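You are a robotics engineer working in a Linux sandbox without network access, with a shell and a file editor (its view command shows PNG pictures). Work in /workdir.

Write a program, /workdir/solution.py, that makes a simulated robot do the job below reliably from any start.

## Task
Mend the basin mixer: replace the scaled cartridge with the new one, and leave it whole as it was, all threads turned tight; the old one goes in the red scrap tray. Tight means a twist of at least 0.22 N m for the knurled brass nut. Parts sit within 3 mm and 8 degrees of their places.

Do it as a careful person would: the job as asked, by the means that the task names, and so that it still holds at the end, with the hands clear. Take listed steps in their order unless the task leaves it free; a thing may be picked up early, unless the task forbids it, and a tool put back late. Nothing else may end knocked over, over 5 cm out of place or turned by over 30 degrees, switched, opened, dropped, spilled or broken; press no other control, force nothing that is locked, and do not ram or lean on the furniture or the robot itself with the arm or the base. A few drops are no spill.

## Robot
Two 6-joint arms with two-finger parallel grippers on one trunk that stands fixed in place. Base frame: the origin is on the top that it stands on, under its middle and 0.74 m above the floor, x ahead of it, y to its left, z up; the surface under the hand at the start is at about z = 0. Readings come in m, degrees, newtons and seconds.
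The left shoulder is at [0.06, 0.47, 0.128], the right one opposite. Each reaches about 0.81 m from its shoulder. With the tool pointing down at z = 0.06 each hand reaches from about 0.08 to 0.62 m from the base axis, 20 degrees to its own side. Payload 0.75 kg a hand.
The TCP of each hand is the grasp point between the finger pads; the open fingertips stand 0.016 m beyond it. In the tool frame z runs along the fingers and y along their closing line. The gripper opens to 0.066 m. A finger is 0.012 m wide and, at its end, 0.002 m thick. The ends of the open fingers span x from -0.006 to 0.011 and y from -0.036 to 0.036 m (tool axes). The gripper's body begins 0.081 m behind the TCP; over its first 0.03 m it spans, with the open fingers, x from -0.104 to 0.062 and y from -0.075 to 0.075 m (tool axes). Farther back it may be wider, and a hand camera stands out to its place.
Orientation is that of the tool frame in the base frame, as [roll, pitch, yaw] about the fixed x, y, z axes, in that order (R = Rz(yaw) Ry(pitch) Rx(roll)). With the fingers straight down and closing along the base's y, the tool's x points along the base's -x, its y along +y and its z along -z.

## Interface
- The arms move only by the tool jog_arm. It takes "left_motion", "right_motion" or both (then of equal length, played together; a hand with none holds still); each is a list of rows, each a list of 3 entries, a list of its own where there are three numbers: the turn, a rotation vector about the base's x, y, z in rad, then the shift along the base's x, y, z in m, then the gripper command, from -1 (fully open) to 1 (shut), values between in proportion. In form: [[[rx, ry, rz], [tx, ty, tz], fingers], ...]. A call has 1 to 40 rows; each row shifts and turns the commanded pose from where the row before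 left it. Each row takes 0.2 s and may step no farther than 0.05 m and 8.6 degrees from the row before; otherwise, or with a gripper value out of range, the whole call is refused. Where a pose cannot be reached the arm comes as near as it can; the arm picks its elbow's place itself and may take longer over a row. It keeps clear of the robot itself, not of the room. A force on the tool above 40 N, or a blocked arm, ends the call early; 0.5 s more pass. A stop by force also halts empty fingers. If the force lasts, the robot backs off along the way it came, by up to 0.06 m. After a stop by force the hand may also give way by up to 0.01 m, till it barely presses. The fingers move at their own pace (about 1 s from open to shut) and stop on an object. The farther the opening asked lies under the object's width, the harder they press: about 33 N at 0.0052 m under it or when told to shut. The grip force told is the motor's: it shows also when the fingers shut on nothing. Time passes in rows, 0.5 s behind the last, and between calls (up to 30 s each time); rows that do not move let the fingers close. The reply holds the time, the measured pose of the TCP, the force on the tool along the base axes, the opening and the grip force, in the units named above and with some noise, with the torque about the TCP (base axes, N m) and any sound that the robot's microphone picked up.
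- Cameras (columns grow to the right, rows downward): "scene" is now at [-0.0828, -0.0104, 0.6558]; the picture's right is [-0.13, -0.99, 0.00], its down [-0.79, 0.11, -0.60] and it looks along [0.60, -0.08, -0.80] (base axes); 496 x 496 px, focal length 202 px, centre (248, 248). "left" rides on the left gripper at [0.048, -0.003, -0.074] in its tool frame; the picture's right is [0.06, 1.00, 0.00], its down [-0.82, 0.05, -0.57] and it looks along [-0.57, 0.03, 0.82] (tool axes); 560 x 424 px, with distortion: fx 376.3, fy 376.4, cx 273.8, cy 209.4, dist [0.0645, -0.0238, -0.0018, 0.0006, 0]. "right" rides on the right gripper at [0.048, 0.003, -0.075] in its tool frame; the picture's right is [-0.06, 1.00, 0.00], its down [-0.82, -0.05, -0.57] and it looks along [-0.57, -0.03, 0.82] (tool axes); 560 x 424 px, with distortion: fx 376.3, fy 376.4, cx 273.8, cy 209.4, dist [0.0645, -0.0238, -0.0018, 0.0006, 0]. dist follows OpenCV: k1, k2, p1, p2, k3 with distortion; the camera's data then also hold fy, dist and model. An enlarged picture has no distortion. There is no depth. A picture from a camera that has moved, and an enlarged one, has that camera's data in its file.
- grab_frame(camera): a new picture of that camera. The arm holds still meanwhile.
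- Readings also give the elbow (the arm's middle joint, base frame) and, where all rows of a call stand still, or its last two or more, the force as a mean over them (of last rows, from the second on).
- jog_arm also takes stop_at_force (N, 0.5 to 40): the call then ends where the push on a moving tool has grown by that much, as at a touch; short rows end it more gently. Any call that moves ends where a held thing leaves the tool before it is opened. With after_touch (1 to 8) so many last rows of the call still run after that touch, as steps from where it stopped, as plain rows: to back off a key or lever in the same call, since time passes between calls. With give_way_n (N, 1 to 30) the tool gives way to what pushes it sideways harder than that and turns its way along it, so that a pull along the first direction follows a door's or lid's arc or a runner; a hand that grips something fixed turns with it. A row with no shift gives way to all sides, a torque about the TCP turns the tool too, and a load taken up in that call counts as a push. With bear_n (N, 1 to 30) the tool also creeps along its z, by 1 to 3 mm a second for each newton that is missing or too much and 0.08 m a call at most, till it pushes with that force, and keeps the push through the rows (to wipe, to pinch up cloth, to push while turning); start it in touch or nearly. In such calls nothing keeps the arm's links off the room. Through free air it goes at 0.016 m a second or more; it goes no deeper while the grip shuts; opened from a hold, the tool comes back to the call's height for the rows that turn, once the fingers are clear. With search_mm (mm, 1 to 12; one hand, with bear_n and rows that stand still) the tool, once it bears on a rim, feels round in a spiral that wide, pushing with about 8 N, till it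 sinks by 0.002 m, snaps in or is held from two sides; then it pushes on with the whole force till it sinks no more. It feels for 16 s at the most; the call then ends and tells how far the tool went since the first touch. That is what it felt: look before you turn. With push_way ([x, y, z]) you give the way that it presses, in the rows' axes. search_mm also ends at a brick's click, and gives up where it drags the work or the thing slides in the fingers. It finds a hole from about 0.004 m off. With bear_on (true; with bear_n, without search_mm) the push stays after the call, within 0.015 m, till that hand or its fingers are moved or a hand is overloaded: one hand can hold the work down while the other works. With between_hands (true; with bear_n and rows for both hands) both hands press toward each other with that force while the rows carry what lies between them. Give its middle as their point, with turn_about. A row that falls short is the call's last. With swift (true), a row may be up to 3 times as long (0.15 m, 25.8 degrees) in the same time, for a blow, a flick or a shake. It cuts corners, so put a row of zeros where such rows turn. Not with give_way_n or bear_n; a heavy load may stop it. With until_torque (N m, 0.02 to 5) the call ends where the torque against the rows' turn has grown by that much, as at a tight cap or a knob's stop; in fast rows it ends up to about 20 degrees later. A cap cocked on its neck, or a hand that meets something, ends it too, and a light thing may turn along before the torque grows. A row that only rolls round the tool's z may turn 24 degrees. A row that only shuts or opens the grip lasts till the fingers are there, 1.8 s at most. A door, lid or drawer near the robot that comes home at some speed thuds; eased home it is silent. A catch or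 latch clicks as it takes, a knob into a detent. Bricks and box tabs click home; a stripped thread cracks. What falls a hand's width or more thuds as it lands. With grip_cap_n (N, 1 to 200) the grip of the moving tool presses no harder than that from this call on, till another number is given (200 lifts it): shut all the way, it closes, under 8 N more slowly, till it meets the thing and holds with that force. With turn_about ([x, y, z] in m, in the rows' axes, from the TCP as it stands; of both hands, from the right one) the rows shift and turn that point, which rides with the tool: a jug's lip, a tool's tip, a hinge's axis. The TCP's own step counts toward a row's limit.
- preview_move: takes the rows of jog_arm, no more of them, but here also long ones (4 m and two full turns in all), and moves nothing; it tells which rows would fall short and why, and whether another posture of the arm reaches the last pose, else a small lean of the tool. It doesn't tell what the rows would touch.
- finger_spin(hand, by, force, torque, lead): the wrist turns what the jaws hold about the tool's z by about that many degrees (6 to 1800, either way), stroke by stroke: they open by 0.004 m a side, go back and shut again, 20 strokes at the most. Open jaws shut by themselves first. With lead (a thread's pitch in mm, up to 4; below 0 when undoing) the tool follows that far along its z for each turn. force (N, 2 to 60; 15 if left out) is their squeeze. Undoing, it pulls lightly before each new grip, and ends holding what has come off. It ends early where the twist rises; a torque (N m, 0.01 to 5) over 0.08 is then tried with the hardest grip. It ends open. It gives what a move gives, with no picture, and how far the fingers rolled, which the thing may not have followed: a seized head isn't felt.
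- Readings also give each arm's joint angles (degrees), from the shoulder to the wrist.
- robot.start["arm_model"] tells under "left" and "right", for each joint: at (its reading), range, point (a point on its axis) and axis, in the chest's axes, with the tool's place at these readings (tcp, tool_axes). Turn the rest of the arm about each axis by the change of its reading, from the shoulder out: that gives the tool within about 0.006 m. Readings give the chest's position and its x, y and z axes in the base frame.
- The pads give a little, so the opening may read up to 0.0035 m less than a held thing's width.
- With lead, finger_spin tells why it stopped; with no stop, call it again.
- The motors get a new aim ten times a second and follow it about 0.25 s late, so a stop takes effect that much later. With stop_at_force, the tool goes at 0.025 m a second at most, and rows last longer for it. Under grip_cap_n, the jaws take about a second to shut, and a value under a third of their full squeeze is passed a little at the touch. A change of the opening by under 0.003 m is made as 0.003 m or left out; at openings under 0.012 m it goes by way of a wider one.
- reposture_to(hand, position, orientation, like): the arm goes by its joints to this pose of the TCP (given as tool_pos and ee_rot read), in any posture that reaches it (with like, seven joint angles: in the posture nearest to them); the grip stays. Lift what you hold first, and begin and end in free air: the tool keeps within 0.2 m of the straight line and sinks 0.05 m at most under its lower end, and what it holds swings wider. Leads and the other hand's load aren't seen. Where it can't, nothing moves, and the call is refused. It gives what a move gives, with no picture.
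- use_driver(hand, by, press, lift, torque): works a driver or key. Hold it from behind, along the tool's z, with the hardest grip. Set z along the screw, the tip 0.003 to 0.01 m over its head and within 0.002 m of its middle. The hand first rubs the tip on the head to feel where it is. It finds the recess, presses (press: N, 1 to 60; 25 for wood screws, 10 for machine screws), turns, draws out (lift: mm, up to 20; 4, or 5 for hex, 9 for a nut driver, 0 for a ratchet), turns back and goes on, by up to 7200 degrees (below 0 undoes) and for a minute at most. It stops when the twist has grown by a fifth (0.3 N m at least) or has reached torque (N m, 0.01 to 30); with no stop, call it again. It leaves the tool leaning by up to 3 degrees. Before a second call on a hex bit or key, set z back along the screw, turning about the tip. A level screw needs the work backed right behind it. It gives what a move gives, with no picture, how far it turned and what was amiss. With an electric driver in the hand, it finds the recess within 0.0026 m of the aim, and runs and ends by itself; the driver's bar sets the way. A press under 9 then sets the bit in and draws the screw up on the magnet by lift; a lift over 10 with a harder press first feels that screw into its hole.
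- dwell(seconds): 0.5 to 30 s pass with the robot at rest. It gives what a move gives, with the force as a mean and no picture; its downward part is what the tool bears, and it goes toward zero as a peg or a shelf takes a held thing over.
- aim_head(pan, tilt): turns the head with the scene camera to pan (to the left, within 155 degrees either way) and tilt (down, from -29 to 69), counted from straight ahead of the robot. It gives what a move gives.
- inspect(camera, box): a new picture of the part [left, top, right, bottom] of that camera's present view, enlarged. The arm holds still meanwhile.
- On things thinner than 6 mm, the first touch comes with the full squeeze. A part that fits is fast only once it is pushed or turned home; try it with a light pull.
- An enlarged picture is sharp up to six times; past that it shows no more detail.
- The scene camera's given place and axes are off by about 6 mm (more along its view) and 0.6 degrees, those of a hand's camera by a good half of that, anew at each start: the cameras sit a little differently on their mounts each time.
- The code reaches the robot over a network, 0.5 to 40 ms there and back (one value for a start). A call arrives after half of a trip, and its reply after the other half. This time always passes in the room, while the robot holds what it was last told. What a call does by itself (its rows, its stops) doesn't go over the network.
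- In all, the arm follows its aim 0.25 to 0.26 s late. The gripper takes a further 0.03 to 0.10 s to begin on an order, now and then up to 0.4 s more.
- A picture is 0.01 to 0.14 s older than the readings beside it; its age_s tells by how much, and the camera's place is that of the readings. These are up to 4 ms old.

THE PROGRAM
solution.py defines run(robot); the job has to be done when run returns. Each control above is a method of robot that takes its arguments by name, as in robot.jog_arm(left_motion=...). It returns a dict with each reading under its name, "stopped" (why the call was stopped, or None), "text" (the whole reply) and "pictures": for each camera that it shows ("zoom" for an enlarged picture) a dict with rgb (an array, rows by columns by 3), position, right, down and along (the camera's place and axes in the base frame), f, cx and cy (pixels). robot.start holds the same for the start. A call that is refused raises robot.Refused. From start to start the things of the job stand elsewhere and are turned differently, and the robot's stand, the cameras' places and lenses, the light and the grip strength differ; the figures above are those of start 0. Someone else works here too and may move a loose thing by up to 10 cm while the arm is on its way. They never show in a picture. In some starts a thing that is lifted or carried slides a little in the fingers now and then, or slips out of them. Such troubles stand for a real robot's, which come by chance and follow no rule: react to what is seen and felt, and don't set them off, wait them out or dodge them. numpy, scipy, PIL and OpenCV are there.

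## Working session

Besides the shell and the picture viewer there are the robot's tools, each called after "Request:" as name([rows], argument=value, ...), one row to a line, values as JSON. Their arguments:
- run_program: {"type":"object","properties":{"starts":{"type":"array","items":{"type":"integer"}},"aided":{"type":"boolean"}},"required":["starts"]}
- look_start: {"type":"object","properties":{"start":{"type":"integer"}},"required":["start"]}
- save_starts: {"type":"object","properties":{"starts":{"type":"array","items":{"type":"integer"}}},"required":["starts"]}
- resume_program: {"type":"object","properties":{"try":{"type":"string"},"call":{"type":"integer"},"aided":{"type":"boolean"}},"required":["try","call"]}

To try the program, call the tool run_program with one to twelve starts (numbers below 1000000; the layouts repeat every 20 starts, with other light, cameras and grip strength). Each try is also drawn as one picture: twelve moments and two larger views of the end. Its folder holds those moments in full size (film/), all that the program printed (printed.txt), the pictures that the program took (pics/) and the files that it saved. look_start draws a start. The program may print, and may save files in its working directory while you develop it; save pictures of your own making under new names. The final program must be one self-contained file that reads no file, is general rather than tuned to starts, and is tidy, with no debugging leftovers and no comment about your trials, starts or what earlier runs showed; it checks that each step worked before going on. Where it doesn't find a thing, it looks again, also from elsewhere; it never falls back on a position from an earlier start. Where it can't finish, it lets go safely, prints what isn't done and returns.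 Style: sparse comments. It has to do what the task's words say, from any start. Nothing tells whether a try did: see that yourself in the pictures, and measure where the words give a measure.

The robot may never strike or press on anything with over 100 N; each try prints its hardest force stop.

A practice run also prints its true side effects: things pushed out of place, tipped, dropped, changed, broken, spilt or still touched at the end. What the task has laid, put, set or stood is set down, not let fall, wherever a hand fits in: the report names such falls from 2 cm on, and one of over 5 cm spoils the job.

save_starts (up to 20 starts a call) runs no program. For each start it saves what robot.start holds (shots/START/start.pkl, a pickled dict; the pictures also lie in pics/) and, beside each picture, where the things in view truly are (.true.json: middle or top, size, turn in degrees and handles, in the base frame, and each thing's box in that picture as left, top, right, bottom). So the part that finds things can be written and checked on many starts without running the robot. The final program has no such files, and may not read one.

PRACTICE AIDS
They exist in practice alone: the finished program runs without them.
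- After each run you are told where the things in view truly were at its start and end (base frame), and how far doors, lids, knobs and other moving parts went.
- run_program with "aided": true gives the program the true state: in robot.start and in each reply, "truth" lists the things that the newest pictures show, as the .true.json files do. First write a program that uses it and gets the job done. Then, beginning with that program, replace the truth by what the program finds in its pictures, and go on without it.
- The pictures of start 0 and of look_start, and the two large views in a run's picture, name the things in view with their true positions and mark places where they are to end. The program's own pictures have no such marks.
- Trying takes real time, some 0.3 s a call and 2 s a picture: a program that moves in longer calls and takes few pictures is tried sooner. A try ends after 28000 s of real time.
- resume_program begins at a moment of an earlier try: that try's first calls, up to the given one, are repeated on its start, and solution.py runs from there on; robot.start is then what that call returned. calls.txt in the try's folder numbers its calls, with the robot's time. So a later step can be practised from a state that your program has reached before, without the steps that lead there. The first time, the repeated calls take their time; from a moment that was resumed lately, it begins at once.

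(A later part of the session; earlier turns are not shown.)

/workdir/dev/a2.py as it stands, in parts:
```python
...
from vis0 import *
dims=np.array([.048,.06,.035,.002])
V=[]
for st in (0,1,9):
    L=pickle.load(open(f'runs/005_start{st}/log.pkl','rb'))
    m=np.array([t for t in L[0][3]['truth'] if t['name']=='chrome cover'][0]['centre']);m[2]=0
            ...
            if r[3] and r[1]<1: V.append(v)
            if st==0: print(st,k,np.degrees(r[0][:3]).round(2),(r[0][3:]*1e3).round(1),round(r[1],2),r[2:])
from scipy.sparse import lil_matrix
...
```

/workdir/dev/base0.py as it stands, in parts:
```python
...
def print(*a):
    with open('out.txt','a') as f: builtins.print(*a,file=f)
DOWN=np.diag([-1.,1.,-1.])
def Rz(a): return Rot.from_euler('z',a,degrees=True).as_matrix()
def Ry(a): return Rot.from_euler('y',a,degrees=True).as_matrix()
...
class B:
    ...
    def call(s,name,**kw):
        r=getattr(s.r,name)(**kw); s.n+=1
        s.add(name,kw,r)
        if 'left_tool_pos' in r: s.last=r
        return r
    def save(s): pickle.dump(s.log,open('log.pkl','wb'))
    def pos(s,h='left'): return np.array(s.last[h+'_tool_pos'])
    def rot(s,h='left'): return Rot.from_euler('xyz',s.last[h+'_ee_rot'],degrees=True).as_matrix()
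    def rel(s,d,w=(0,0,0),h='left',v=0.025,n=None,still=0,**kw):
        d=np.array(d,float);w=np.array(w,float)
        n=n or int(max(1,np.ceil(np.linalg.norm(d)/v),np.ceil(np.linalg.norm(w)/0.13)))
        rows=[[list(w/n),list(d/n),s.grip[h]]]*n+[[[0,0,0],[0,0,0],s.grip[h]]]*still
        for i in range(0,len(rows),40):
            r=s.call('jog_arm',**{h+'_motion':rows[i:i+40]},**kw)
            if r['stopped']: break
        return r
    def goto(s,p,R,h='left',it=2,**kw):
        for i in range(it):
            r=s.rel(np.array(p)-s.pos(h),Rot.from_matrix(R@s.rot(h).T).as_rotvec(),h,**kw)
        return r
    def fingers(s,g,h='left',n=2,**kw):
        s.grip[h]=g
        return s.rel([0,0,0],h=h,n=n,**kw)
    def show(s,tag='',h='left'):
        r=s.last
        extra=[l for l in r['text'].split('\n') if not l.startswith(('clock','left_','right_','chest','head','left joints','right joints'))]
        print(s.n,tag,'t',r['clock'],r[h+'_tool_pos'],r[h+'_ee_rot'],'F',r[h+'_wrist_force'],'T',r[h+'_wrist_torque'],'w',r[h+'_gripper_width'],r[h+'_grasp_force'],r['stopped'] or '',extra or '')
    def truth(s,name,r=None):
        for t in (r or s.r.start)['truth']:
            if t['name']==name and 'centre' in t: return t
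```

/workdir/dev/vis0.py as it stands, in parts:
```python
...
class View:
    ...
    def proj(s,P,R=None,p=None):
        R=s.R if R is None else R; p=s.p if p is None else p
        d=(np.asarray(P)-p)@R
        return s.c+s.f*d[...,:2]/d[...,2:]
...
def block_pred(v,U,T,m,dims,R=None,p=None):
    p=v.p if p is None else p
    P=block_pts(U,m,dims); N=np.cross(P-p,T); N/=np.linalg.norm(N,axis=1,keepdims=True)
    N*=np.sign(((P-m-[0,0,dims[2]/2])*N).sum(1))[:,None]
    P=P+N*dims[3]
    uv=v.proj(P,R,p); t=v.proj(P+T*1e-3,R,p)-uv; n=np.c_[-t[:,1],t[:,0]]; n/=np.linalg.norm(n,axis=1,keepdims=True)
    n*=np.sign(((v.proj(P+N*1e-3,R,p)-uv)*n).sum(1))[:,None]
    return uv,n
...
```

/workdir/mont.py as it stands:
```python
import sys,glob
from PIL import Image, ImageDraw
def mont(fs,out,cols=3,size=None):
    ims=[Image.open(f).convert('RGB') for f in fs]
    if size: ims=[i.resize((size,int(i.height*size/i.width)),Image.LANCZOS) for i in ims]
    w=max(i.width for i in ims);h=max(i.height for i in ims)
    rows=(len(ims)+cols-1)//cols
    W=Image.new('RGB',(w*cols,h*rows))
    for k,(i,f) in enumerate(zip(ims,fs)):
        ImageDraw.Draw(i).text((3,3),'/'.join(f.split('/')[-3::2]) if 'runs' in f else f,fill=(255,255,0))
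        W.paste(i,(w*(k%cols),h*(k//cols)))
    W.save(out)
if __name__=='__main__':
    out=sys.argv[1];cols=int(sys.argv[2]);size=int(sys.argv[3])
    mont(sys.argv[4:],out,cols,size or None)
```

```bash
cd /workdir; sed -i 's/dims=np.array(\[.048,.06,.035,.002\])/dims=np.array([.05,.06,.036,.003])/' dev/a2.py; cat >> dev/a2.py <<'EOF'
for v in V: v.rgb=None
pickle.dump(V,open('dev/V.pkl','wb'))
for v in V:
    Rt=Rot.from_euler('xyz',v.read['left_ee_rot'],degrees=True).as_matrix(); pt=np.array(v.read['left_tool_pos'])
    dR=v.R@v.R0.T; tp=v.p+dR@(pt-v.p0)
    w=Rot.from_matrix(dR).as_rotvec(degrees=True)
    print(v.st,np.array(v.read['left_joint angles'])[[0,1,3,4,5,6]],w.round(2),((tp-pt)*1e3).round(1),'tool',(Rt.T@w).round(2), ((Rt.T@(v.p0-pt))*1e3).round(1))
EOF
sed -i 's/if st==0: print/if st==-1: print/' dev/a2.py; python3 dev/a2.py
```

```text
[  50.4127   60.3657   36.462     2.9661    4.5122    0.0427   -0.1675 -459.7932] 0.0599725830090016
0 [63.5 10.9 73.7 -0.1 95.1 63.4] [-1.57  2.18  2.18] [-11.4  -2.7   3.4] tool [ 1.56  2.17 -2.2 ] [ 47.2  -3.3 -75. ]
0 [63.3 10.8 73.5  0.2 95.5 63.2] [-1.56  2.14  2.22] [-11.3  -2.9   3.8] tool [ 1.57  2.12 -2.23] [ 47.4  -3.3 -74.9]
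0 [63.4 10.9 73.8 -0.1 95.2 63.4] [-1.56  2.12  2.21] [-11.7  -3.    3.8] tool [ 1.55  2.12 -2.21] [ 47.1  -3.1 -74.7]
0 [ 66.7  24.3  53.7   0.2 102.2  66.9] [-1.53  2.09  1.97] [-11.   -2.5   4.6] tool [ 1.53  2.09 -1.96] [ 47.5  -3.4 -74.7]
0 [63.4 10.9 74.1  0.1 95.3 63.3] [-1.55  2.14  2.2 ] [-11.3  -2.8   3.8] tool [ 1.56  2.15 -2.19] [ 47.5  -3.4 -74.7]
0 [ 63.4  13.5  57.5   0.  108.4  63.2] [-1.51  1.98  1.6 ] [-11.2  -2.8   3.7] tool [ 1.51  1.97 -1.63] [ 47.5  -3.5 -74.6]
0 [ 56.   18.   64.1   8.7 103.4  57.7] [-1.53  1.92  2.2 ] [-9.8 -3.1  6.5] tool [ 1.89  1.92 -1.91] [ 47.4  -3.5 -74.9]
0 [ 49.8  28.1  49.7  17.  114.7  55. ] [-1.41  1.59  2.04] [-7.9 -2.5  8.2] tool [ 2.04  1.58 -1.43] [ 47.6  -3.5 -75. ]
0 [ 67.8  29.1  47.1  -6.2 117.7  65.3] [-1.44  1.71  1.71] [-10.   -3.1   2.1] tool [ 1.46  2.09 -1.21] [ 47.6  -3.3 -74.7]
0 [57.2 -3.4 93.2  8.4 77.8 56.4] [-1.69  2.32  2.54] [-11.3  -2.3   5.9] tool [ 1.69  1.59 -3.05] [ 47.3  -3.6 -74.9]
0 [ 64.   21.2  58.4  -0.2 100.5 108.7] [-1.8   2.26  1.98] [-7.3 -7.7  4.3] tool [-0.32  2.87 -1.98] [ 47.7  -3.5 -74.9]
0 [ 60.5  32.2  41.1  -0.3 106.7 150.5] [-2.48  2.08  1.6 ] [ 0.1 -6.7  4.1] tool [-2.09  2.47 -1.61] [ 48.5  -3.3 -74.4]
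0 [ 63.7  21.3  58.4   0.6 100.6 108.5] [-1.83  2.32  2.08] [-7.  -7.8  4.7] tool [-0.32  2.95 -2.06] [ 47.7  -3.5 -74.9]
0 [63.4 10.7 74.   0.1 95.5 63. ] [-1.57  2.16  2.24] [-11.3  -2.9   4. ] tool [ 1.59  2.15 -2.24] [ 47.3  -3.2 -74.7]
0 [57.9  5.3 81.1  0.6 93.9 12.9] [-1.6   1.65  2.2 ] [-11.2   3.    3.8] tool [ 2.31  0.02 -2.19] [ 47.1  -2.7 -75. ]
0 [ 51.6   7.2  78.7   0.4  94.1 -38.7] [-1.92  1.14  2.19] [-5.4  6.3  2.8] tool [ 1.12 -1.94 -2.18] [ 47.4  -2.5 -74.6]
0 [ 48.6  16.1  66.3   0.2  97.5 -86.4] [-2.49  0.95  2.55] [0.9 7.1 3.4] tool [-1.09 -2.43 -2.55] [ 47.8  -2.  -74.7]
0 [  50.3   26.6   49.8    0.1  103.7 -128.9] [-2.67  1.25  1.82] [6.  2.1 3.9] tool [-2.66 -1.28 -1.81] [ 48.3  -2.5 -74.7]
1 [70.   6.7 79.4 -0.2 93.8 69.9] [0.2  0.18 5.78] [ 1.3  0.9 -2.8] tool [-0.23  0.18 -5.78] [ 48.5  -2.3 -74.9]
1 [69.9  6.5 79.2  0.1 94.2 69.5] [0.21 0.19 5.78] [ 1.   0.6 -3.1] tool [-0.21  0.17 -5.78] [ 48.5  -2.4 -74.9]
1 [69.9  6.7 79.2  0.1 94.  70. ] [0.24 0.2  5.77] [ 1.2  1.  -3.4] tool [-0.24  0.18 -5.77] [ 48.8  -2.4 -75.1]
1 [72.7 19.5 61.2  0.  99.3 72.5] [0.17 0.04 5.85] [ 0.5  0.8 -2.7] tool [-0.18  0.04 -5.85] [ 48.4  -2.2 -74.9]
1 [69.8  7.  79.4  0.1 94.  69.7] [0.28 0.17 5.76] [ 1.1  0.8 -3.3] tool [-0.27  0.2  -5.76] [ 48.3  -2.6 -75.2]
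1 [ 70.    9.1  64.3   0.1 106.5  69.9] [0.29 0.14 5.76] [ 0.7  0.9 -3.3] tool [-0.29  0.13 -5.76] [ 48.4  -2.7 -74.7]
1 [61.7 12.4 72.5  9.3 99.9 62.8] [1.27 0.33 5.62] [ 0.7  0.9 -3.1] tool [-0.24  0.33 -5.76] [ 48.8  -2.7 -74.9]
1 [ 54.5  20.   63.2  17.6 108.4  58.2] [2.23 0.13 5.31] [-0.1  0.8 -2.9] tool [-0.22  0.13 -5.76] [ 48.5  -2.6 -74.7]
1 [ 80.7   3.   84.7 -10.1  90.7  80.3] [-0.76  0.18  5.71] [ 1.7  1.  -3.2] tool [-0.28  0.19 -5.75] [ 48.3  -2.7 -75. ]
1 [ 73.1  24.1  55.3  -4.1 114.9  72. ] [ 0.23 -1.31  5.63] [ 1.2  1.7 -2.9] tool [-0.18  0.17 -5.78] [ 48.6  -2.5 -75. ]
1 [64.7 -7.8 97.9  6.9 76.4 63.6] [0.46 1.72 5.54] [ 1.2 -0.3 -3.3] tool [-0.42  0.22 -5.8 ] [ 48.8  -2.4 -75.1]
1 [ 70.   16.6  65.5  -0.3  97.9 115.2] [0.07 0.13 5.82] [ 0.4  0.6 -3. ] tool [-0.17  0.02 -5.82] [ 48.1  -2.3 -74.8]
1 [ 65.6  25.2  52.2  -0.3 103.1 155.7] [-0.15 -0.07  5.65] [-0.3  1.6 -4. ] tool [ 0.01  0.15 -5.65] [ 47.6  -2.4 -74.6]
1 [ 69.7  16.5  65.4   0.2  98.  114.3] [0.11 0.17 5.79] [ 0.2  0.7 -3. ] tool [-0.18  0.04 -5.79] [ 48.1  -2.2 -74.9]
1 [69.6  6.8 79.2  0.2 94.2 69.6] [0.29 0.19 5.77] [ 1.   0.8 -3.3] tool [-0.27  0.2  -5.77] [ 48.5  -2.2 -75.1]
1 [64.6  0.3 87.4  0.3 92.4 19.5] [0.47 0.04 5.66] [ 0.8  0.9 -2.3] tool [-0.29  0.33 -5.66] [ 48.4  -3.  -75. ]
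1 [ 57.4   1.3  86.2   0.3  92.5 -32.8] [0.58 0.14 5.67] [ 0.9 -1.  -3.4] tool [ 0.14  0.55 -5.67] [ 48.4  -3.4 -75.1]
1 [ 54.1   9.3  76.    0.2  94.9 -81.1] [0.31 0.17 6.69] [ 0.6  0.5 -2.6] tool [ 0.32  0.09 -6.69] [ 47.8  -3.3 -74.9]
1 [  55.3   18.7   62.3    0.    99.1 -124. ] [ 0.28 -0.07  5.78] [ 0.3 -0.7 -3.1] tool [ 0.27  0.07 -5.78] [ 47.5  -3.1 -75. ]
9 [70.   6.9 79.4 -0.1 94.  70.1] [0.6  0.87 0.27] [-2.4  1.4 -4.9] tool [-0.6   0.87 -0.26] [ 48.3  -3.5 -74.8]
9 [69.9  6.5 78.9  0.2 94.3 70. ] [0.55 0.83 0.27] [-2.4  1.2 -4.8] tool [-0.55  0.83 -0.28] [ 48.3  -3.5 -74.8]
9 [69.9  6.9 79.1  0.1 94.1 70. ] [0.56 0.85 0.28] [-2.3  1.6 -4.9] tool [-0.56  0.85 -0.28] [ 48.3  -3.6 -74.7]
9 [72.5 19.5 61.2  0.1 99.5 72.7] [0.54 0.8  0.22] [-2.   2.  -5.3] tool [-0.54  0.8  -0.22] [ 48.2  -3.6 -75. ]
9 [70.1  6.6 79.4 -0.2 93.8 70. ] [0.61 0.87 0.27] [-2.4  1.5 -5.1] tool [-0.61  0.87 -0.26] [ 48.3  -3.4 -74.9]
9 [ 69.9   9.2  64.3   0.2 106.6  69.8] [0.6  0.77 0.06] [-2.7  0.9 -5.1] tool [-0.59  0.77 -0.06] [ 48.4  -3.2 -75. ]
9 [ 61.5  12.3  72.3   9.3 100.1  62.8] [0.4  0.98 0.15] [-2.8  1.2 -3.7] tool [-0.36  0.98 -0.22] [ 48.4  -3.3 -75. ]
9 [ 54.4  19.9  62.9  17.5 108.7  58.1] [0.24 0.8  0.06] [-3.   1.1 -2.6] tool [-0.2   0.8  -0.14] [ 48.5  -3.3 -74.7]
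9 [ 80.9   3.1  84.6 -10.4  90.9  80.6] [0.79 0.8  0.33] [-1.5  2.  -6.3] tool [-0.84  0.81 -0.18] [ 48.2  -3.5 -74.9]
9 [ 73.4  24.3  54.9  -4.4 115.3  71.8] [0.55 0.8  0.2 ] [-1.8  2.4 -4.8] tool [-0.55  0.82  0.01] [ 48.3  -3.4 -75. ]
9 [64.8 -7.5 97.7  6.7 76.4 63.7] [0.57 0.88 0.34] [-2.6  0.4 -4.7] tool [-0.57  0.77 -0.55] [ 48.1  -3.5 -75.1]
9 [ 70.1  16.3  65.8  -0.3  97.8 114.8] [0.41 0.89 0.19] [-0.7  0.3 -5.1] tool [-0.92  0.34 -0.18] [ 48.8  -3.1 -75. ]
9 [ 65.7  24.9  52.8  -0.3 102.5 155.7] [0.03 0.86 0.04] [ 1.1  1.4 -6. ] tool [-0.86 -0.03 -0.04] [ 48.3  -2.8 -75.1]
9 [ 69.3  16.5  65.6   0.6  97.9 114.5] [0.45 0.9  0.24] [-1.  -0.2 -4.5] tool [-0.95  0.32 -0.25] [ 48.5  -2.5 -74.9]
9 [69.6  6.7 79.2  0.5 94.3 69.1] [0.58 0.84 0.24] [-2.6  1.4 -4.9] tool [-0.57  0.85 -0.25] [ 48.2  -3.4 -74.9]
9 [64.6  0.1 87.8  0.4 91.8 19.8] [0.62 0.84 0.23] [-2.7  3.  -4.8] tool [ 0.15  1.03 -0.24] [ 48.1  -3.3 -75. ]
9 [ 57.6   1.2  86.3   0.2  92.8 -32.8] [0.54 0.76 0.24] [-1.5  3.5 -4.7] tool [ 0.77  0.53 -0.24] [ 47.5  -3.1 -75. ]
9 [ 53.8   9.5  75.7   0.2  95.1 -81.3] [0.2  0.73 0.52] [ 0.8  4.8 -3.9] tool [ 0.66 -0.38 -0.52] [ 47.2  -2.8 -74.9]
9 [  55.2   18.4   62.7    0.1   98.7 -123.8] [0.15 0.82 0.18] [ 2.4  3.1 -4.3] tool [ 0.17 -0.81 -0.19] [ 47.7  -2.6 -75.1]
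```

```bash
cd /workdir; cat > dev/a3.py <<'EOF'
import sys; sys.path.insert(0,'dev')
from vis0 import *
V=pickle.load(open('dev/V.pkl','rb'))
J=[0,1,3,4,5,6]
def fk(M,q):
    R=np.eye(3);t=np.zeros(3);ax=[];pts=[]
    for j,qj in zip(J,q):
        a=np.array(M['axis'][j]);a/=np.linalg.norm(a);p=np.array(M['point'][j])+[0,0,.128]
        ax.append(R@a);pts.append(R@p+t)
        r=Rot.from_rotvec(a*np.radians(qj-M['at'][j])).as_matrix()
        t=t+R@(p-r@p);R=R@r
    return R,t,np.array(ax),np.array(pts),R@(np.array(M['tcp'])+[0,0,.128])+t
def grav(M,q):
    R,t,ax,pts,tcp=fk(M,q)
    ms=[(1,.8,(pts[1]+pts[2])/2),(2,.35,(pts[2]+pts[3])/2),(3,.4,(pts[3]+pts[4])/2),(4,.9,pts[4]*.55+tcp*.45)]
    return np.array([sum(np.cross(c-pts[j],[0,0,-9.81*m])@ax[j] for k,m,c in ms if k>=j) for j in range(6)])
dims=np.array([.05,.06,.036,.003])
for st in (0,1,9):
    L=pickle.load(open(f'runs/005_start{st}/log.pkl','rb')); M=L[0][3]['arm_model']['left']
    W=[v for v in V if v.st==st]
    for v in W:
        v.q=np.array(v.read['left_joint angles'])[J]; v.g=grav(M,v.q); v.F=fk(M,v.q)
    def pose(v,x):
        R1,t1=fk(M,v.q+x[:6]+x[6:12]*v.g)[:2]; R0,t0=v.F[:2]
        dR=R1@R0.T
        return dR@v.R0@Rot.from_rotvec(x[12:15],degrees=True).as_matrix(), dR@(v.p0+v.R0@x[15:18]*1e-3-t0)+t1
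    for sig in ([3]*6+[1e-4]*6+[.4]*3+[4]*3+[1]*2,[3]*6+[.5]*6+[.4]*3+[4]*3+[1]*2):
        def res(x,full=False):
            out=[]
            for v in W:
                R,p=pose(v,x)
                uv,n=block_pred(v,v.U,v.T,v.m,dims,R,p)
                DP=v.m+np.array([[.0045,0,.1802+x[19]*1e-3],[-.0045,0,.1802+x[19]*1e-3]])
                out.append(np.r_[((v.E-uv)*n).sum(1)-x[18],np.repeat((v.proj(DP,R,p)-v.D).ravel(),6)])
            if full: return out
            return np.concatenate(out+[x/sig])
        s=least_squares(res,np.zeros(20),loss='soft_l1',f_scale=1)
        print(st,s.x[:6].round(2),s.x[6:12].round(2),s.x[12:15].round(2),s.x[15:].round(2),np.median(abs(s.fun)))
        print('  ',np.array([np.median(abs(r)) for r in res(s.x,True)]).round(1))
print(W[0].g)
EOF
python3 dev/a3.py
```

```text
0 [-0.74 -0.65  0.82  2.55 -0.88  1.86] [ 0.  0. -0.  0. -0. -0.] [0.22 0.09 0.27] [-1.27 -4.23 -8.2   0.47  0.89] 0.356765661997656
   [0.3 0.2 0.3 0.5 0.1 0.3 0.2 1.2 0.4 0.6 0.7 0.5 0.7 0.2 0.3 0.6 1.  0.4]
0 [-0.76 -1.22 -0.45  2.54 -0.55  1.72] [-0.    0.06  0.24  1.22  0.63  0.  ] [0.29 0.26 0.21] [-1.95 -6.02 -4.47  0.02  0.18] 0.28923957916093945
   [0.3 0.2 0.3 0.4 0.1 0.5 0.2 0.3 0.3 0.2 0.5 0.7 0.4 0.2 0.2 0.8 0.6 0.3]
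1 [-0.07  0.17 -0.01 -0.04  0.08  5.84] [ 0. -0.  0. -0.  0.  0.] [ 0.05 -0.06  0.1 ] [ 0.7  -1.08  1.86 -0.   -0.49] 0.3019392093876263
   [0.5 0.6 0.3 0.2 0.1 0.5 0.2 0.2 0.5 0.5 0.2 0.3 0.2 0.3 0.1 0.4 0.9 0.5 0.3]
1 [-0.07  0.44  0.91 -0.03  0.01  5.88] [ 0.   -0.04 -0.21 -0.22  0.06 -0.  ] [ 0.03 -0.1   0.11] [ 0.85 -0.8   1.4  -0.03 -0.54] 0.29569756608032094
   [0.5 0.6 0.3 0.3 0.1 0.3 0.2 0.3 0.4 0.4 0.2 0.4 0.4 0.4 0.1 0.3 0.9 0.3 0.2]
9 [-0.45  0.06  0.36  0.65  0.3   0.01] [ 0. -0.  0.  0.  0.  0.] [0.02 0.03 0.14] [-0.73 -3.27 -0.38  0.46  0.49] 0.30208445688926966
   [0.1 0.4 0.3 0.2 0.3 0.3 0.2 0.5 0.7 0.5 0.2 0.3 0.4 0.2 0.2 0.2 0.4 0.6 0.2]
9 [-0.45  0.11 -0.06  0.65  0.4   0.03] [-0.   -0.01  0.08  0.12  0.03 -0.  ] [0.03 0.02 0.15] [-0.72 -3.52  0.07  0.43  0.49] 0.3142385081588824
   [0.1 0.4 0.4 0.2 0.3 0.3 0.2 0.6 0.7 0.5 0.3 0.3 0.4 0.2 0.2 0.2 0.3 0.5 0.2]
[ 0.      5.8745  3.9615  0.0012 -0.0041  0.    ]
```

```bash
cd /workdir
cat >> dev/base0.py <<'EOF'
CAM={'left':(np.array([.048,-.003,-.0748]),np.array([[.06,1,0],[-.82,.05,-.57],[-.57,.03,.82]]).T),'right':(np.array([.048,.003,-.0748]),np.array([[-.06,1,0],[-.82,-.05,-.57],[-.57,-.03,.82]]).T)}
def look(b,cam,P,size):
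    if cam=='scene':
        p=b.scene; R=np.c_[p['right'],p['down'],p['along']]; o=p['position']; f=p['f']; c=np.array([248,248]); W=np.array([496,496])
    else:
        R=b.rot(cam)@CAM[cam][1]; o=b.pos(cam)+b.rot(cam)@CAM[cam][0]; f=376.3; c=np.array([273.8,209.4]); W=np.array([560,424])
    d=(np.array(P)-o)@R; uv=c+f*d[:2]/d[2]; h=np.minimum(f*size/d[2]/2*W/W[1],W/2)
    uv=np.clip(uv,h,W-h)
    return b.call('inspect',camera=cam,box=[int(x) for x in np.r_[uv-h,uv+h]])
EOF
cat > dev/e3.py <<'EOF'
def run(robot):
    b=B(robot); b.scene=robot.start['pictures']['scene']
    m=np.array(b.truth('chrome cover')['centre']); m[2]=0
    b.goto(m+[0,-0.22,0.25],Rz(90)@Ry(-45)@DOWN,'right',it=1)
    b.goto(m+[0,-0.22,0.15],Rz(90)@Ry(-45)@DOWN,'right'); b.show('obs','right')
    look(b,'right',m+[0,0,.16],.1)
    R=Rz(-95.8)@DOWN
    b.goto(m+[0,0,.23],R); b.goto(m+[0,0,.174],R,it=3,v=.006); b.show('at lever')
    look(b,'right',m+[0,0,.16],.1)
    b.fingers(1); b.show('shut')
    look(b,'right',m+[0,0,.16],.1); look(b,'left',m+[0,0,.17],.1)
    for i in range(10):
        b.rel([0,0,.004],n=2); b.show('pull')
    r=look(b,'right',m+[0,0,.18],.1); print(r['truth'])
    b.goto([.3,.3,.22],R,it=1); b.goto([.3,.3,.04],R)
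    for i in range(8):
        b.rel([0,0,-.003],n=2); b.show('down')
    b.fingers(-1); b.rel([0,0,.05]); r=look(b,'left',[.3,.3,.02],.2); print(r['truth'])
    look(b,'scene',[.3,.3,.02],.2)
    b.goto([.3,.3,.23],R,it=1)
    b.goto(m+[-0.04,0,.22],DOWN)
    r=look(b,'left',m+[0,0,.15],.08); print(r['truth'])
    look(b,'right',m+[0,0,.15],.07)
    b.goto(m+[0,0,.2],DOWN); b.goto(m+[0,0,.144],DOWN,it=3,v=.006); b.show('at cover')
    b.fingers(1); b.show('shut')
    look(b,'left',m+[0,0,.14],.1)
    for i in range(5):
        b.rel([0,0,.004],n=2); b.show('pull')
    r=look(b,'right',m+[0,0,.15],.1); print(r['truth'])
    b.save()
EOF
cat dev/base0.py dev/e3.py > solution.py
```

```text
(no output)
```

Request:
run_program(starts=[1], aided=true)

```text
start 1: the program ran to its end; ended at 55 s after 57 calls; force stops 1, the hardest at 48 N; side effects: tp dome is still touched; picture: runs/006_start1/film.png
truly, at the start (base frame, m): new cartridge middle [0.224, -0.046, 0.035], turned -108.0 degrees; chrome cover middle [0.255, 0.1, 0.138], turned -90.0 degrees; mixer lever middle [0.255, 0.135, 0.167], turned -90.0 degrees; red scrap tray top [0.317, -0.141, 0.004], turned 6.0 degrees; mixer leaflet middle [0.595, 0.071, 0.133], turned -72.0 degrees; red scrap tray middle [0.317, -0.141, 0.014], turned 6.0 degrees
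truly, at the end (base frame, m): new cartridge middle [0.224, -0.046, 0.035], turned -108.0 degrees; chrome cover middle [0.255, 0.101, 0.145], turned -91.0 degrees; knurled brass nut middle [0.255, 0.1, 0.134], turned -90.0 degrees; mixer lever middle [0.301, 0.335, 0.014], turned -90.0 degrees; scaled cartridge middle [0.255, 0.1, 0.137], turned -90.0 degrees; red scrap tray top [0.317, -0.141, 0.004], turned 6.0 degrees; red scrap tray middle [0.317, -0.141, 0.014], turned 6.0 degrees; mixer leaflet middle [0.595, 0.071, 0.133], turned -72.0 degrees
```

```bash
cd /workdir; grep -v '^\[' runs/006_start1/out.txt | cut -c1-330; tail -1 runs/006_start1/out.txt; python3 mont.py pics/m1.png 4 480 runs/006_start1/pics/*zoom.png
```

```text
3 obs t 5.5 [0.2538, -0.1191, 0.1491] [-179.9, 45.3, -89.8] F [0.2, -0.4, 1.4] T [-0.04, 0.01, 0.06] w 0.0659 0.0  
9 at lever t 13.3 [0.2542, 0.1, 0.173] [-179.9, 0.0, 84.1] F [-0.2, -0.1, 1.6] T [0.15, 0.01, 0.0] w 0.0659 0.1  
11 shut t 14.6 [0.2549, 0.1, 0.1722] [180.0, -0.2, 84.5] F [-2.2, 5.2, 0.3] T [-0.03, -0.26, 0.01] w 0.037 33.1  
14 pull t 15.5 [0.2549, 0.0999, 0.1723] [-179.8, -0.4, 84.5] F [-2.4, 3.8, -5.4] T [-0.16, -0.39, 0.02] w 0.037 33.1  
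15 pull t 16.4 [0.2549, 0.0999, 0.1723] [-179.6, -0.7, 84.5] F [-1.7, 2.9, -10.6] T [-0.22, -0.26, -0.04] w 0.037 32.9  
16 pull t 17.3 [0.2549, 0.0998, 0.1724] [-179.5, -0.9, 84.5] F [0.2, 2.0, -13.8] T [-0.23, -0.27, -0.03] w 0.037 33.0  
17 pull t 18.2 [0.255, 0.1, 0.1784] [-179.4, -1.1, 84.5] F [-0.6, 1.1, -3.3] T [-0.1, -0.05, -0.01] w 0.037 32.7  ['heard: pop']
18 pull t 19.1 [0.2553, 0.0991, 0.1842] [-179.4, -1.0, 84.5] F [-0.4, 1.7, -3.4] T [-0.08, -0.11, -0.05] w 0.037 32.3  
19 pull t 20.0 [0.2551, 0.0992, 0.1879] [-179.4, -1.0, 84.5] F [-1.2, 2.5, -2.7] T [-0.1, -0.09, 0.01] w 0.037 32.7  
20 pull t 20.9 [0.2555, 0.0989, 0.1916] [-179.4, -1.0, 84.5] F [-1.5, 1.7, -2.9] T [-0.13, -0.07, 0.01] w 0.037 32.3  
21 pull t 21.8 [0.2553, 0.0992, 0.1955] [-179.4, -1.0, 84.5] F [-0.5, 1.8, -3.5] T [-0.15, -0.09, -0.02] w 0.037 33.3  
22 pull t 22.7 [0.2557, 0.0986, 0.1999] [-179.5, -0.9, 84.5] F [-1.6, 0.9, -3.3] T [-0.09, -0.05, 0.01] w 0.037 32.8  
23 pull t 23.6 [0.2556, 0.0988, 0.204] [-179.4, -0.9, 84.5] F [-0.8, 2.4, -3.1] T [-0.12, -0.08, 0.02] w 0.037 32.9  
28 down t 29.8 [0.2983, 0.3028, 0.0338] [-179.5, -0.3, 84.0] F [-0.5, 0.7, 0.7] T [0.06, 0.1, 0.0] w 0.037 32.9  
29 down t 30.7 [0.2999, 0.302, 0.0316] [-179.7, -0.1, 84.0] F [-0.2, 0.4, 1.9] T [0.07, 0.09, -0.01] w 0.037 33.0  
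30 down t 31.6 [0.3005, 0.3012, 0.0284] [-179.8, -0.1, 84.0] F [0.6, -0.6, 1.3] T [0.08, 0.08, 0.0] w 0.037 32.6  
31 down t 32.5 [0.301, 0.3007, 0.0265] [-179.8, -0.1, 84.0] F [0.2, 0.0, 2.2] T [0.1, 0.11, 0.01] w 0.037 32.6  
32 down t 33.4 [0.3012, 0.3008, 0.0233] [-179.9, -0.1, 84.0] F [0.6, 0.3, 1.6] T [0.09, 0.09, 0.0] w 0.037 32.9  
33 down t 34.3 [0.301, 0.3009, 0.0212] [-179.9, -0.1, 84.0] F [1.2, -0.6, 0.9] T [0.08, 0.12, 0.01] w 0.037 32.6  
34 down t 35.2 [0.3007, 0.3006, 0.0189] [-179.9, 0.0, 84.1] F [-1.5, 0.5, 7.2] T [0.14, 0.19, 0.04] w 0.037 33.3  
35 down t 36.1 [0.3008, 0.3005, 0.0184] [-180.0, 0.0, 84.1] F [-4.4, 3.5, 19.3] T [0.14, 0.15, 0.01] w 0.037 33.0  
49 at cover t 49.0 [0.2547, 0.1002, 0.1423] [-180.0, 0.1, 179.9] F [0.9, -0.6, 1.7] T [-0.01, 0.07, 0.0] w 0.0659 0.0  ['stops so far: 1, the hardest at 48 N']
50 shut t 50.4 [0.2549, 0.1004, 0.1421] [-180.0, 0.1, 179.9] F [-1.5, 2.2, 1.4] T [-0.14, -0.09, -0.04] w 0.0519 32.8  ['stops so far: 1, the hardest at 48 N']
52 pull t 51.3 [0.2548, 0.1004, 0.1429] [179.8, -0.1, 179.9] F [-0.8, 1.9, -4.2] T [-0.12, -0.05, 0.03] w 0.0518 32.4  ['stops so far: 1, the hardest at 48 N']
53 pull t 52.2 [0.2547, 0.1003, 0.1459] [179.6, -0.2, 179.9] F [-0.8, 1.2, -2.8] T [-0.1, -0.11, 0.02] w 0.0518 32.5  ['stops so far: 1, the hardest at 48 N']
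54 pull t 53.1 [0.2547, 0.1005, 0.148] [179.5, -0.3, 179.9] F [-1.0, 0.8, -5.0] T [-0.15, -0.07, 0.03] w 0.0518 33.0  ['stops so far: 1, the hardest at 48 N']
55 pull t 54.5 [0.254, 0.1002, 0.1522] [179.3, -0.4, 179.9] F [-0.3, 0.6, -2.1] T [-0.12, -0.05, 0.01] w 0.0519 32.9  ['stops so far: 1, the hardest at 48 N']
56 pull t 55.4 [0.2542, 0.1003, 0.1527] [179.3, -0.4, 179.8] F [0.3, -1.4, -4.4] T [-0.13, -0.1, 0.01] w 0.0519 33.1  ['stops so far: 1, the hardest at 48 N']
[{'name': 'new cartridge', 'centre': [0.224, -0.046, 0.035], 'size': [0.035, 0.035, 0.07], 'yaw': -108.0, 'tilt': 0, 'foot_top_z': [0.0, 0.07]}, {'name': 'chrome cover', 'centre': [0.255, 0.101, 0.145], 'size': [0.054, 0.054, 0.028], 'yaw': -91.0, 'tilt': 2, 'foot_top_z': [0.13, 0.16]}, {'name': 'knurled brass nut', 'centre': [0.255, 0.1, 0.134], 'size': [0.048, 0.048, 0.017], 'yaw': -90.0, 'tilt': 0, 'foot_top_z': [0.126, 0.143]}, {'name': 'mixer lever', 'centre': [0.301, 0.335, 0.014], 'size': [0.107, 0.038, 0.027], 'yaw': -90.0, 'tilt': 0, 'foot_top_z': [0.0, 0.027]}, {'name': 'scaled cartridge', 'centre': [0.255, 0.1, 0.137], 'size': [0.035, 0.035, 0.07], 'yaw': -90.0, 'tilt': 0, 'foot_top_z': [0.102, 0.172]}, {'name': 'red scrap tray', 'top': [0.317, -0.141, 0.004], 'size': [0.124, 0.094], 'yaw': 6.0}, {'name': 'red scrap tray', 'centre': [0.317, -0.141, 0.014], 'size': [0.13, 0.1, 0.028], 'yaw': 6.0, 'tilt': 0, 'foot_top_z': [0.0, 0.028]}, {'name': 'mixer leaflet', 'centre': [0.595, 0.071, 0.133], 'size': [0.42, 0.193, 0.265], 'yaw': -72.0, 'tilt': 0, 'foot_top_z': [0.0, 0.265]}]
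```

View /workdir/pics/m1.png

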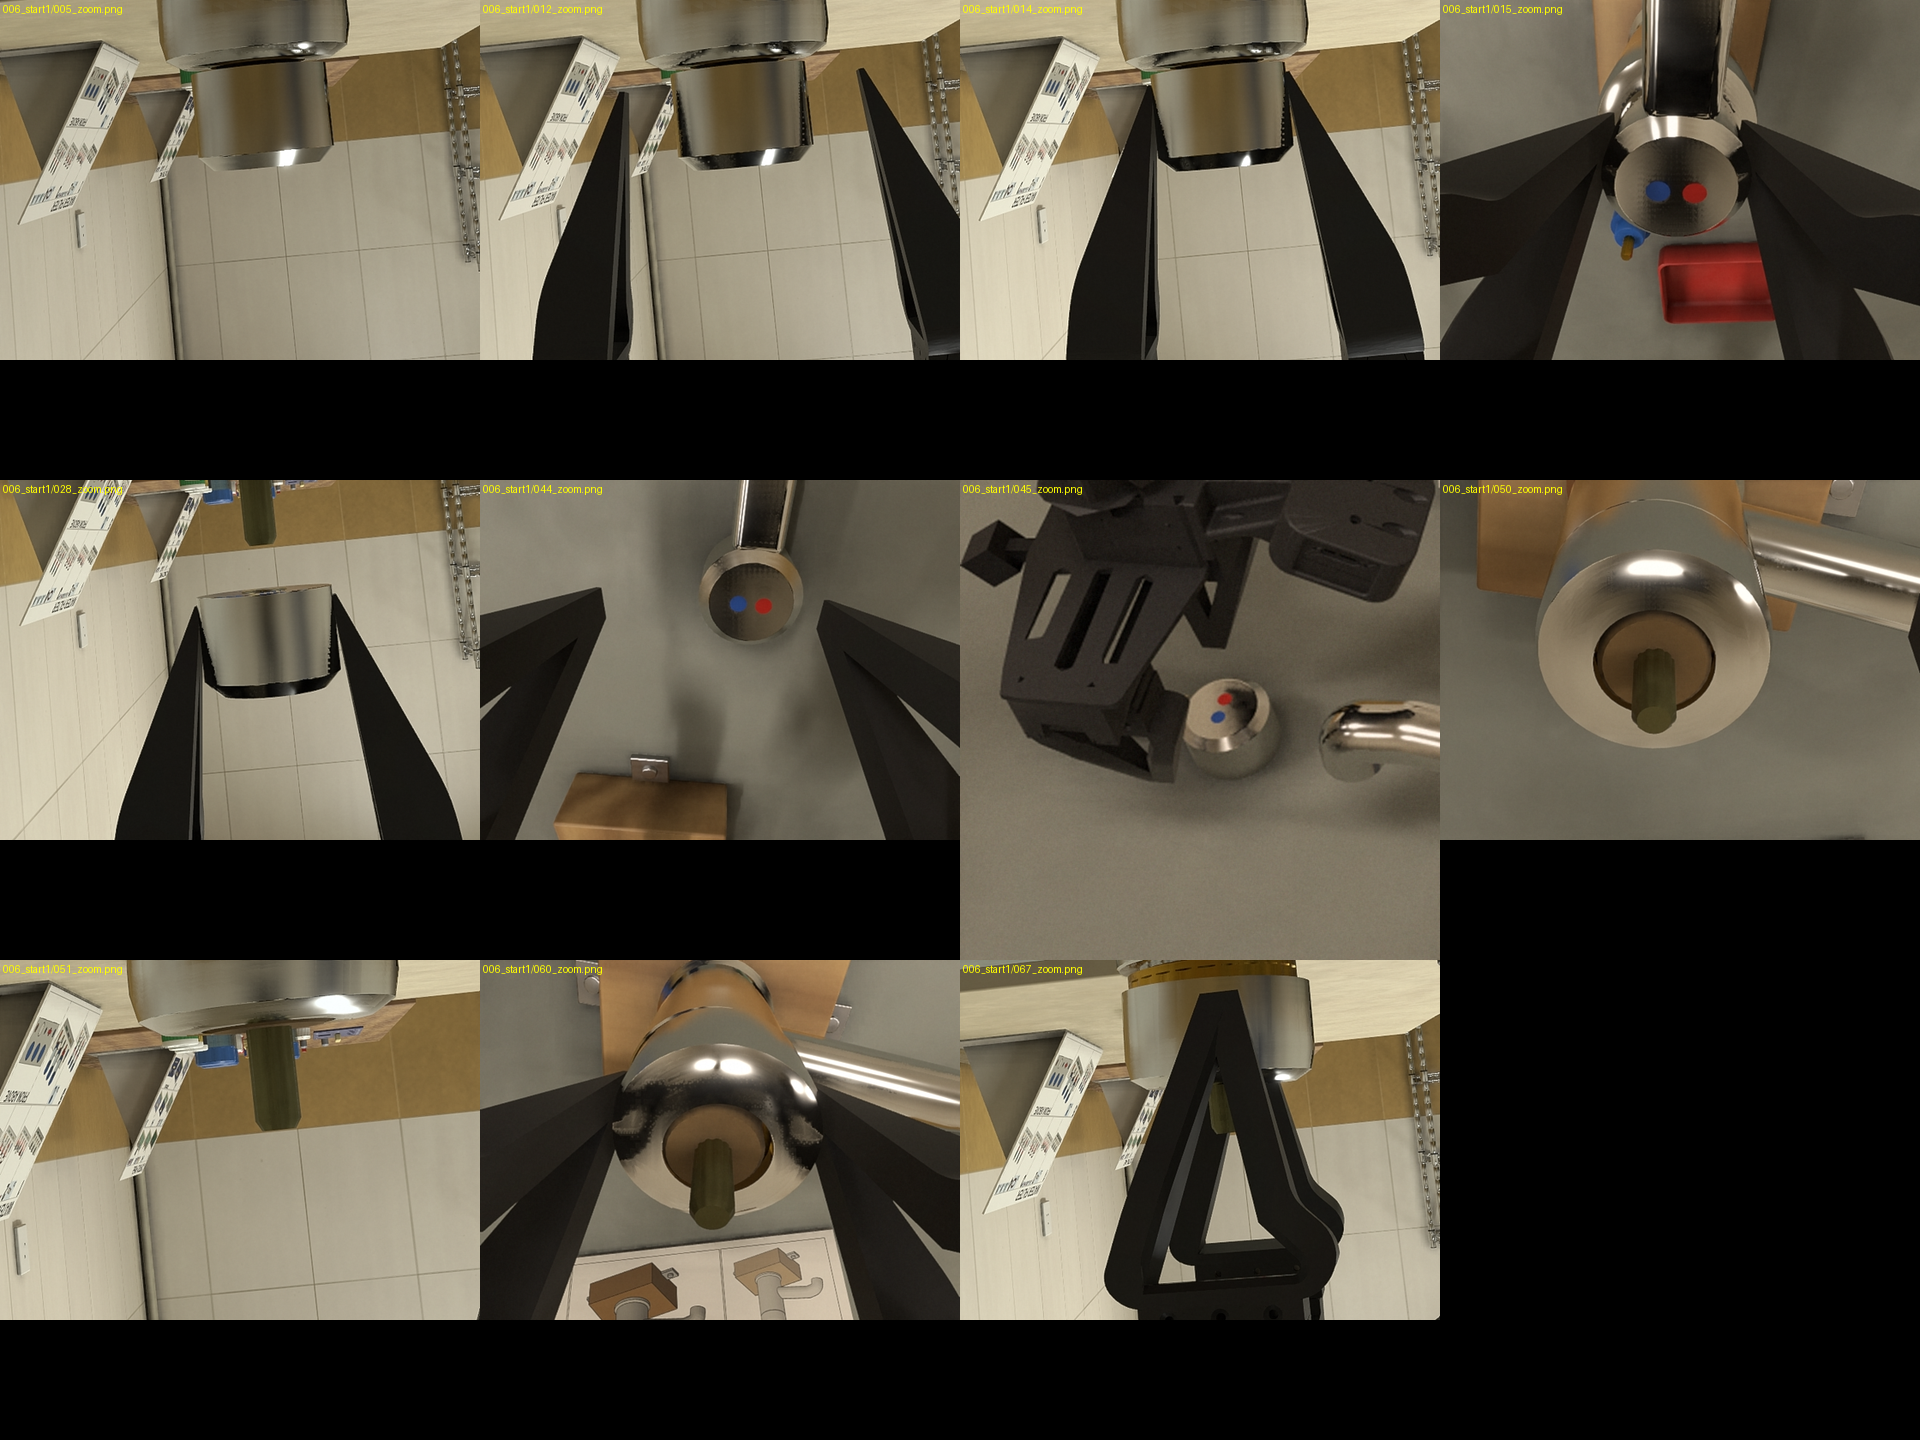

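```bash
cd /workdir; cat > dev/lg.py <<'EOF'
import pickle,sys,glob,numpy as np
d=sys.argv[1]; a=int(sys.argv[2]) if len(sys.argv)>2 else 0; z=int(sys.argv[3]) if len(sys.argv)>3 else 10**9
h=sys.argv[4] if len(sys.argv)>4 else 'left'
L=pickle.load(open(d+'/log.pkl','rb'))
for n,name,kw,r in L:
    if a<=n<=z:
        if 'clock' not in r: print(n,name,kw); continue
        k={a:b for a,b in kw.items() if 'motion' not in a}
        if h+'_motion' in kw:
            m=kw[h+'_motion']; k['d']=(np.sum([x[1] for x in m],0)*1e3).round(1).tolist(); k['w']=np.degrees(np.sum([x[0] for x in m],0)).round(1).tolist(); k['g']=round(m[-1][2],2); k['n']=len(m)
        extra=[l for l in r['text'].split('\n') if not l.startswith(('clock','left_','right_','chest','head','left joints','right joints','stops so'))]
        print(n,name[:4],' '.join(f'{a}={b}' for a,b in k.items()).replace(', ',','),'|',str([r[h+'_tool_pos'],r[h+'_ee_rot'],r[h+'_wrist_force'],r[h+'_wrist_torque'][2],r[h+'_gripper_width'],r[h+'_grasp_force']]).replace(' ',''),r['stopped'] or '',extra or '')
EOF
python3 dev/lg.py runs/006_start1 35 43
```

```text
35 jog_ d=[0.0,0.0,-3.0] w=[0.0,0.0,0.0] g=1 n=2 | [[0.3008,0.3005,0.0184],[-180.0,0.0,84.1],[-4.4,3.5,19.3],0.01,0.037,33.0]  
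36 jog_ d=[0.0,0.0,0.0] w=[0.0,0.0,0.0] g=-1 n=2 | [[0.2907,0.2998,0.0173],[-178.4,-0.6,84.8],[0.4,0.0,0.4],0.02,0.0601,0.0] stopped in row 1 (left hand): the force on the tool passed its limit at 48 N (the readings are from after the stop); the commanded pose is now the measured one ['stopped in row 1 (left hand): the force on the tool passed its limit at 48 N (the readings are from after the stop); the commanded pose is now the measured one']
37 jog_ d=[0.0,0.0,50.0] w=[0.0,0.0,0.0] g=-1 n=2 | [[0.2888,0.301,0.0601],[-177.7,-0.9,84.7],[0.2,0.1,-3.2],0.02,0.0659,0.1]  
38 inspect {'camera': 'left', 'box': [0, 0, 560, 424]}
39 inspect {'camera': 'scene', 'box': [158, 244, 209, 295]}
40 jog_ d=[11.2,-1.0,169.9] w=[-1.1,-2.2,-0.5] g=-1 n=7 | [[0.3047,0.2973,0.2287],[-179.8,-0.1,84.3],[-0.9,0.0,-2.4],-0.01,0.0659,0.0]  
41 jog_ d=[-89.7,-197.3,-8.7] w=[0.1,-0.2,95.7] g=-1 n=13 | [[0.216,0.102,0.224],[177.4,0.5,179.7],[-1.5,4.7,-2.3],0.0,0.0659,0.1]  
42 jog_ d=[-1.0,-2.0,-4.0] w=[-2.6,0.5,0.3] g=-1 n=1 | [[0.2153,0.095,0.219],[179.5,-0.1,180.0],[1.9,-5.7,2.4],-0.02,0.0659,0.1]  
43 inspect {'camera': 'left', 'box': [160, 98, 396, 277]}
```

```bash
cd /workdir; cat > dev/e4.py <<'EOF'
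def tr(b,r,*names):
    for t in r['truth']:
        if any(n in t['name'] for n in names): print('   ',t['name'],t.get('centre'),t['yaw'],t.get('tilt'),t.get('foot_top_z'))
def run(robot):
    b=B(robot); b.grip['left']=1; b.scene=b.call('grab_frame',camera='scene')['pictures']['scene']
    m=np.array([.255,.1,0])
    b.rel([0,0,.05],v=.005); b.show('up')
    r=look(b,'left',b.pos(),.1); tr(b,r,'cover')
    b.goto([.2,.3,.2],DOWN,it=1); b.goto([.2,.3,.03],DOWN)
    b.rel([0,0,-.02],n=20,stop_at_force=4); b.show('touch')
    b.fingers(-1); b.show('open'); b.rel([0,0,.05]); r=look(b,'left',[.2,.3,.02],.1); tr(b,r,'cover')
    b.goto([.2,.3,.22],DOWN,it=1)
    b.goto(m+[-0.04,0,.2],DOWN)
    r=look(b,'left',m+[0,0,.145],.08)
    look(b,'right',m+[0,0,.145],.07)
    b.goto(m+[0,0,.2],DOWN); b.goto(m+[0,0,.146],DOWN,it=3,v=.006); b.show('at nut')
    b.fingers(1); b.show('shut')
    look(b,'right',m+[0,0,.145],.07)
    for i in range(6):
        r=b.call('finger_spin',hand='left',by=-180,force=40,lead=-1.5); b.show('spin')
        r=look(b,'right',m+[0,0,.145],.07); tr(b,r,'nut')
    b.save()
EOF
cat dev/base0.py dev/e4.py > solution.py
```

```text
(no output)
```

Request:
resume_program(try="006_start1", call=56, aided=true)

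```text
start 1: the program ran to its end; ended at 232 s after 34 calls; force stops 1, the hardest at 48 N; side effects: none; picture: runs/007_start1/film.png
truly, at the start (base frame, m): new cartridge middle [0.224, -0.046, 0.035], turned -108.0 degrees; chrome cover middle [0.255, 0.1, 0.138], turned -90.0 degrees; mixer lever middle [0.255, 0.135, 0.167], turned -90.0 degrees; red scrap tray top [0.317, -0.141, 0.004], turned 6.0 degrees; mixer leaflet middle [0.595, 0.071, 0.133], turned -72.0 degrees; red scrap tray middle [0.317, -0.141, 0.014], turned 6.0 degrees
truly, at the end (base frame, m):
```

```bash
cd /workdir; cat runs/007_start1/out.txt | sed "s/'stops so far[^']*'//" | cut -c1-430; python3 mont.py pics/m1.png 4 440 $(ls runs/007_start1/pics/*zoom.png | sed -n '1,7p;11p')
```

```text
2 up t 57.9 [0.2551, 0.0992, 0.2002] [178.6, -0.7, 179.8] F [-0.2, 0.0, -2.8] T [-0.11, -0.04, 0.04] w 0.0519 33.3  []
    chrome cover [0.256, 0.1, 0.193] -91.0 2 [0.178, 0.208]
7 touch t 67.3 [0.2019, 0.2977, 0.0165] [-179.6, 0.2, 180.0] F [2.3, -2.3, 3.6] T [0.07, 0.16, 0.01] w 0.0 26.2 stopped in row 19 (left hand): the force on the tool changed by as much as was asked; the commanded pose now lies on the row's line, as far along as the tool got [, "stopped in row 19 (left hand): the force on the tool changed by as much as was asked; the commanded pose now lies on the row's line, as far along as the
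8 open t 69.0 [0.2008, 0.3058, 0.017] [179.3, -0.1, -179.9] F [-2.9, 9.0, 12.8] T [-0.12, 0.03, -0.08] w 0.0645 0.0  []
20 at nut t 80.2 [0.2554, 0.101, 0.1445] [179.8, -0.3, -180.0] F [1.9, -1.3, 2.4] T [0.1, 0.07, 0.04] w 0.0659 0.1  []
21 shut t 81.5 [0.255, 0.0995, 0.1442] [180.0, 0.0, -179.6] F [1.7, -5.6, 3.3] T [0.26, -0.05, 0.1] w 0.0462 33.0  []
23 spin t 113.9 [0.2595, 0.0997, 0.1503] [179.3, -1.1, 178.5] F [-0.2, 0.8, 0.5] T [0.01, 0.02, 0.02] w 0.0659 0.1  [, 'fingers rolled: -180.0', 'strokes: 3']
25 spin t 142.6 [0.2529, 0.0993, 0.1443] [179.5, -0.6, 176.7] F [0.5, -2.4, 1.1] T [0.05, 0.05, 0.02] w 0.0659 0.1  [, 'fingers rolled: -180.0', 'strokes: 3']
27 spin t 163.3 [0.2537, 0.0992, 0.1453] [179.3, -1.5, 175.8] F [0.4, 0.0, -0.1] T [0.0, 0.02, -0.01] w 0.0659 0.0  [, 'fingers rolled: -180.0', 'strokes: 3']
29 spin t 183.8 [0.2541, 0.0983, 0.1467] [179.7, -1.9, 174.7] F [1.9, -2.5, 1.4] T [0.13, -0.03, 0.01] w 0.0659 0.0  [, 'fingers rolled: -180.0', 'strokes: 3']
31 spin t 211.0 [0.2572, 0.0996, 0.1478] [179.8, -2.1, -179.2] F [-0.2, 0.6, -1.4] T [-0.03, 0.0, 0.01] w 0.0655 0.1  [, 'fingers rolled: -180.0', 'strokes: 3']
33 spin t 231.8 [0.257, 0.0994, 0.1467] [179.9, -1.8, 179.3] F [-0.7, 0.9, -0.1] T [-0.02, 0.03, 0.04] w 0.0659 0.1  [, 'fingers rolled: -180.0', 'strokes: 3']
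```

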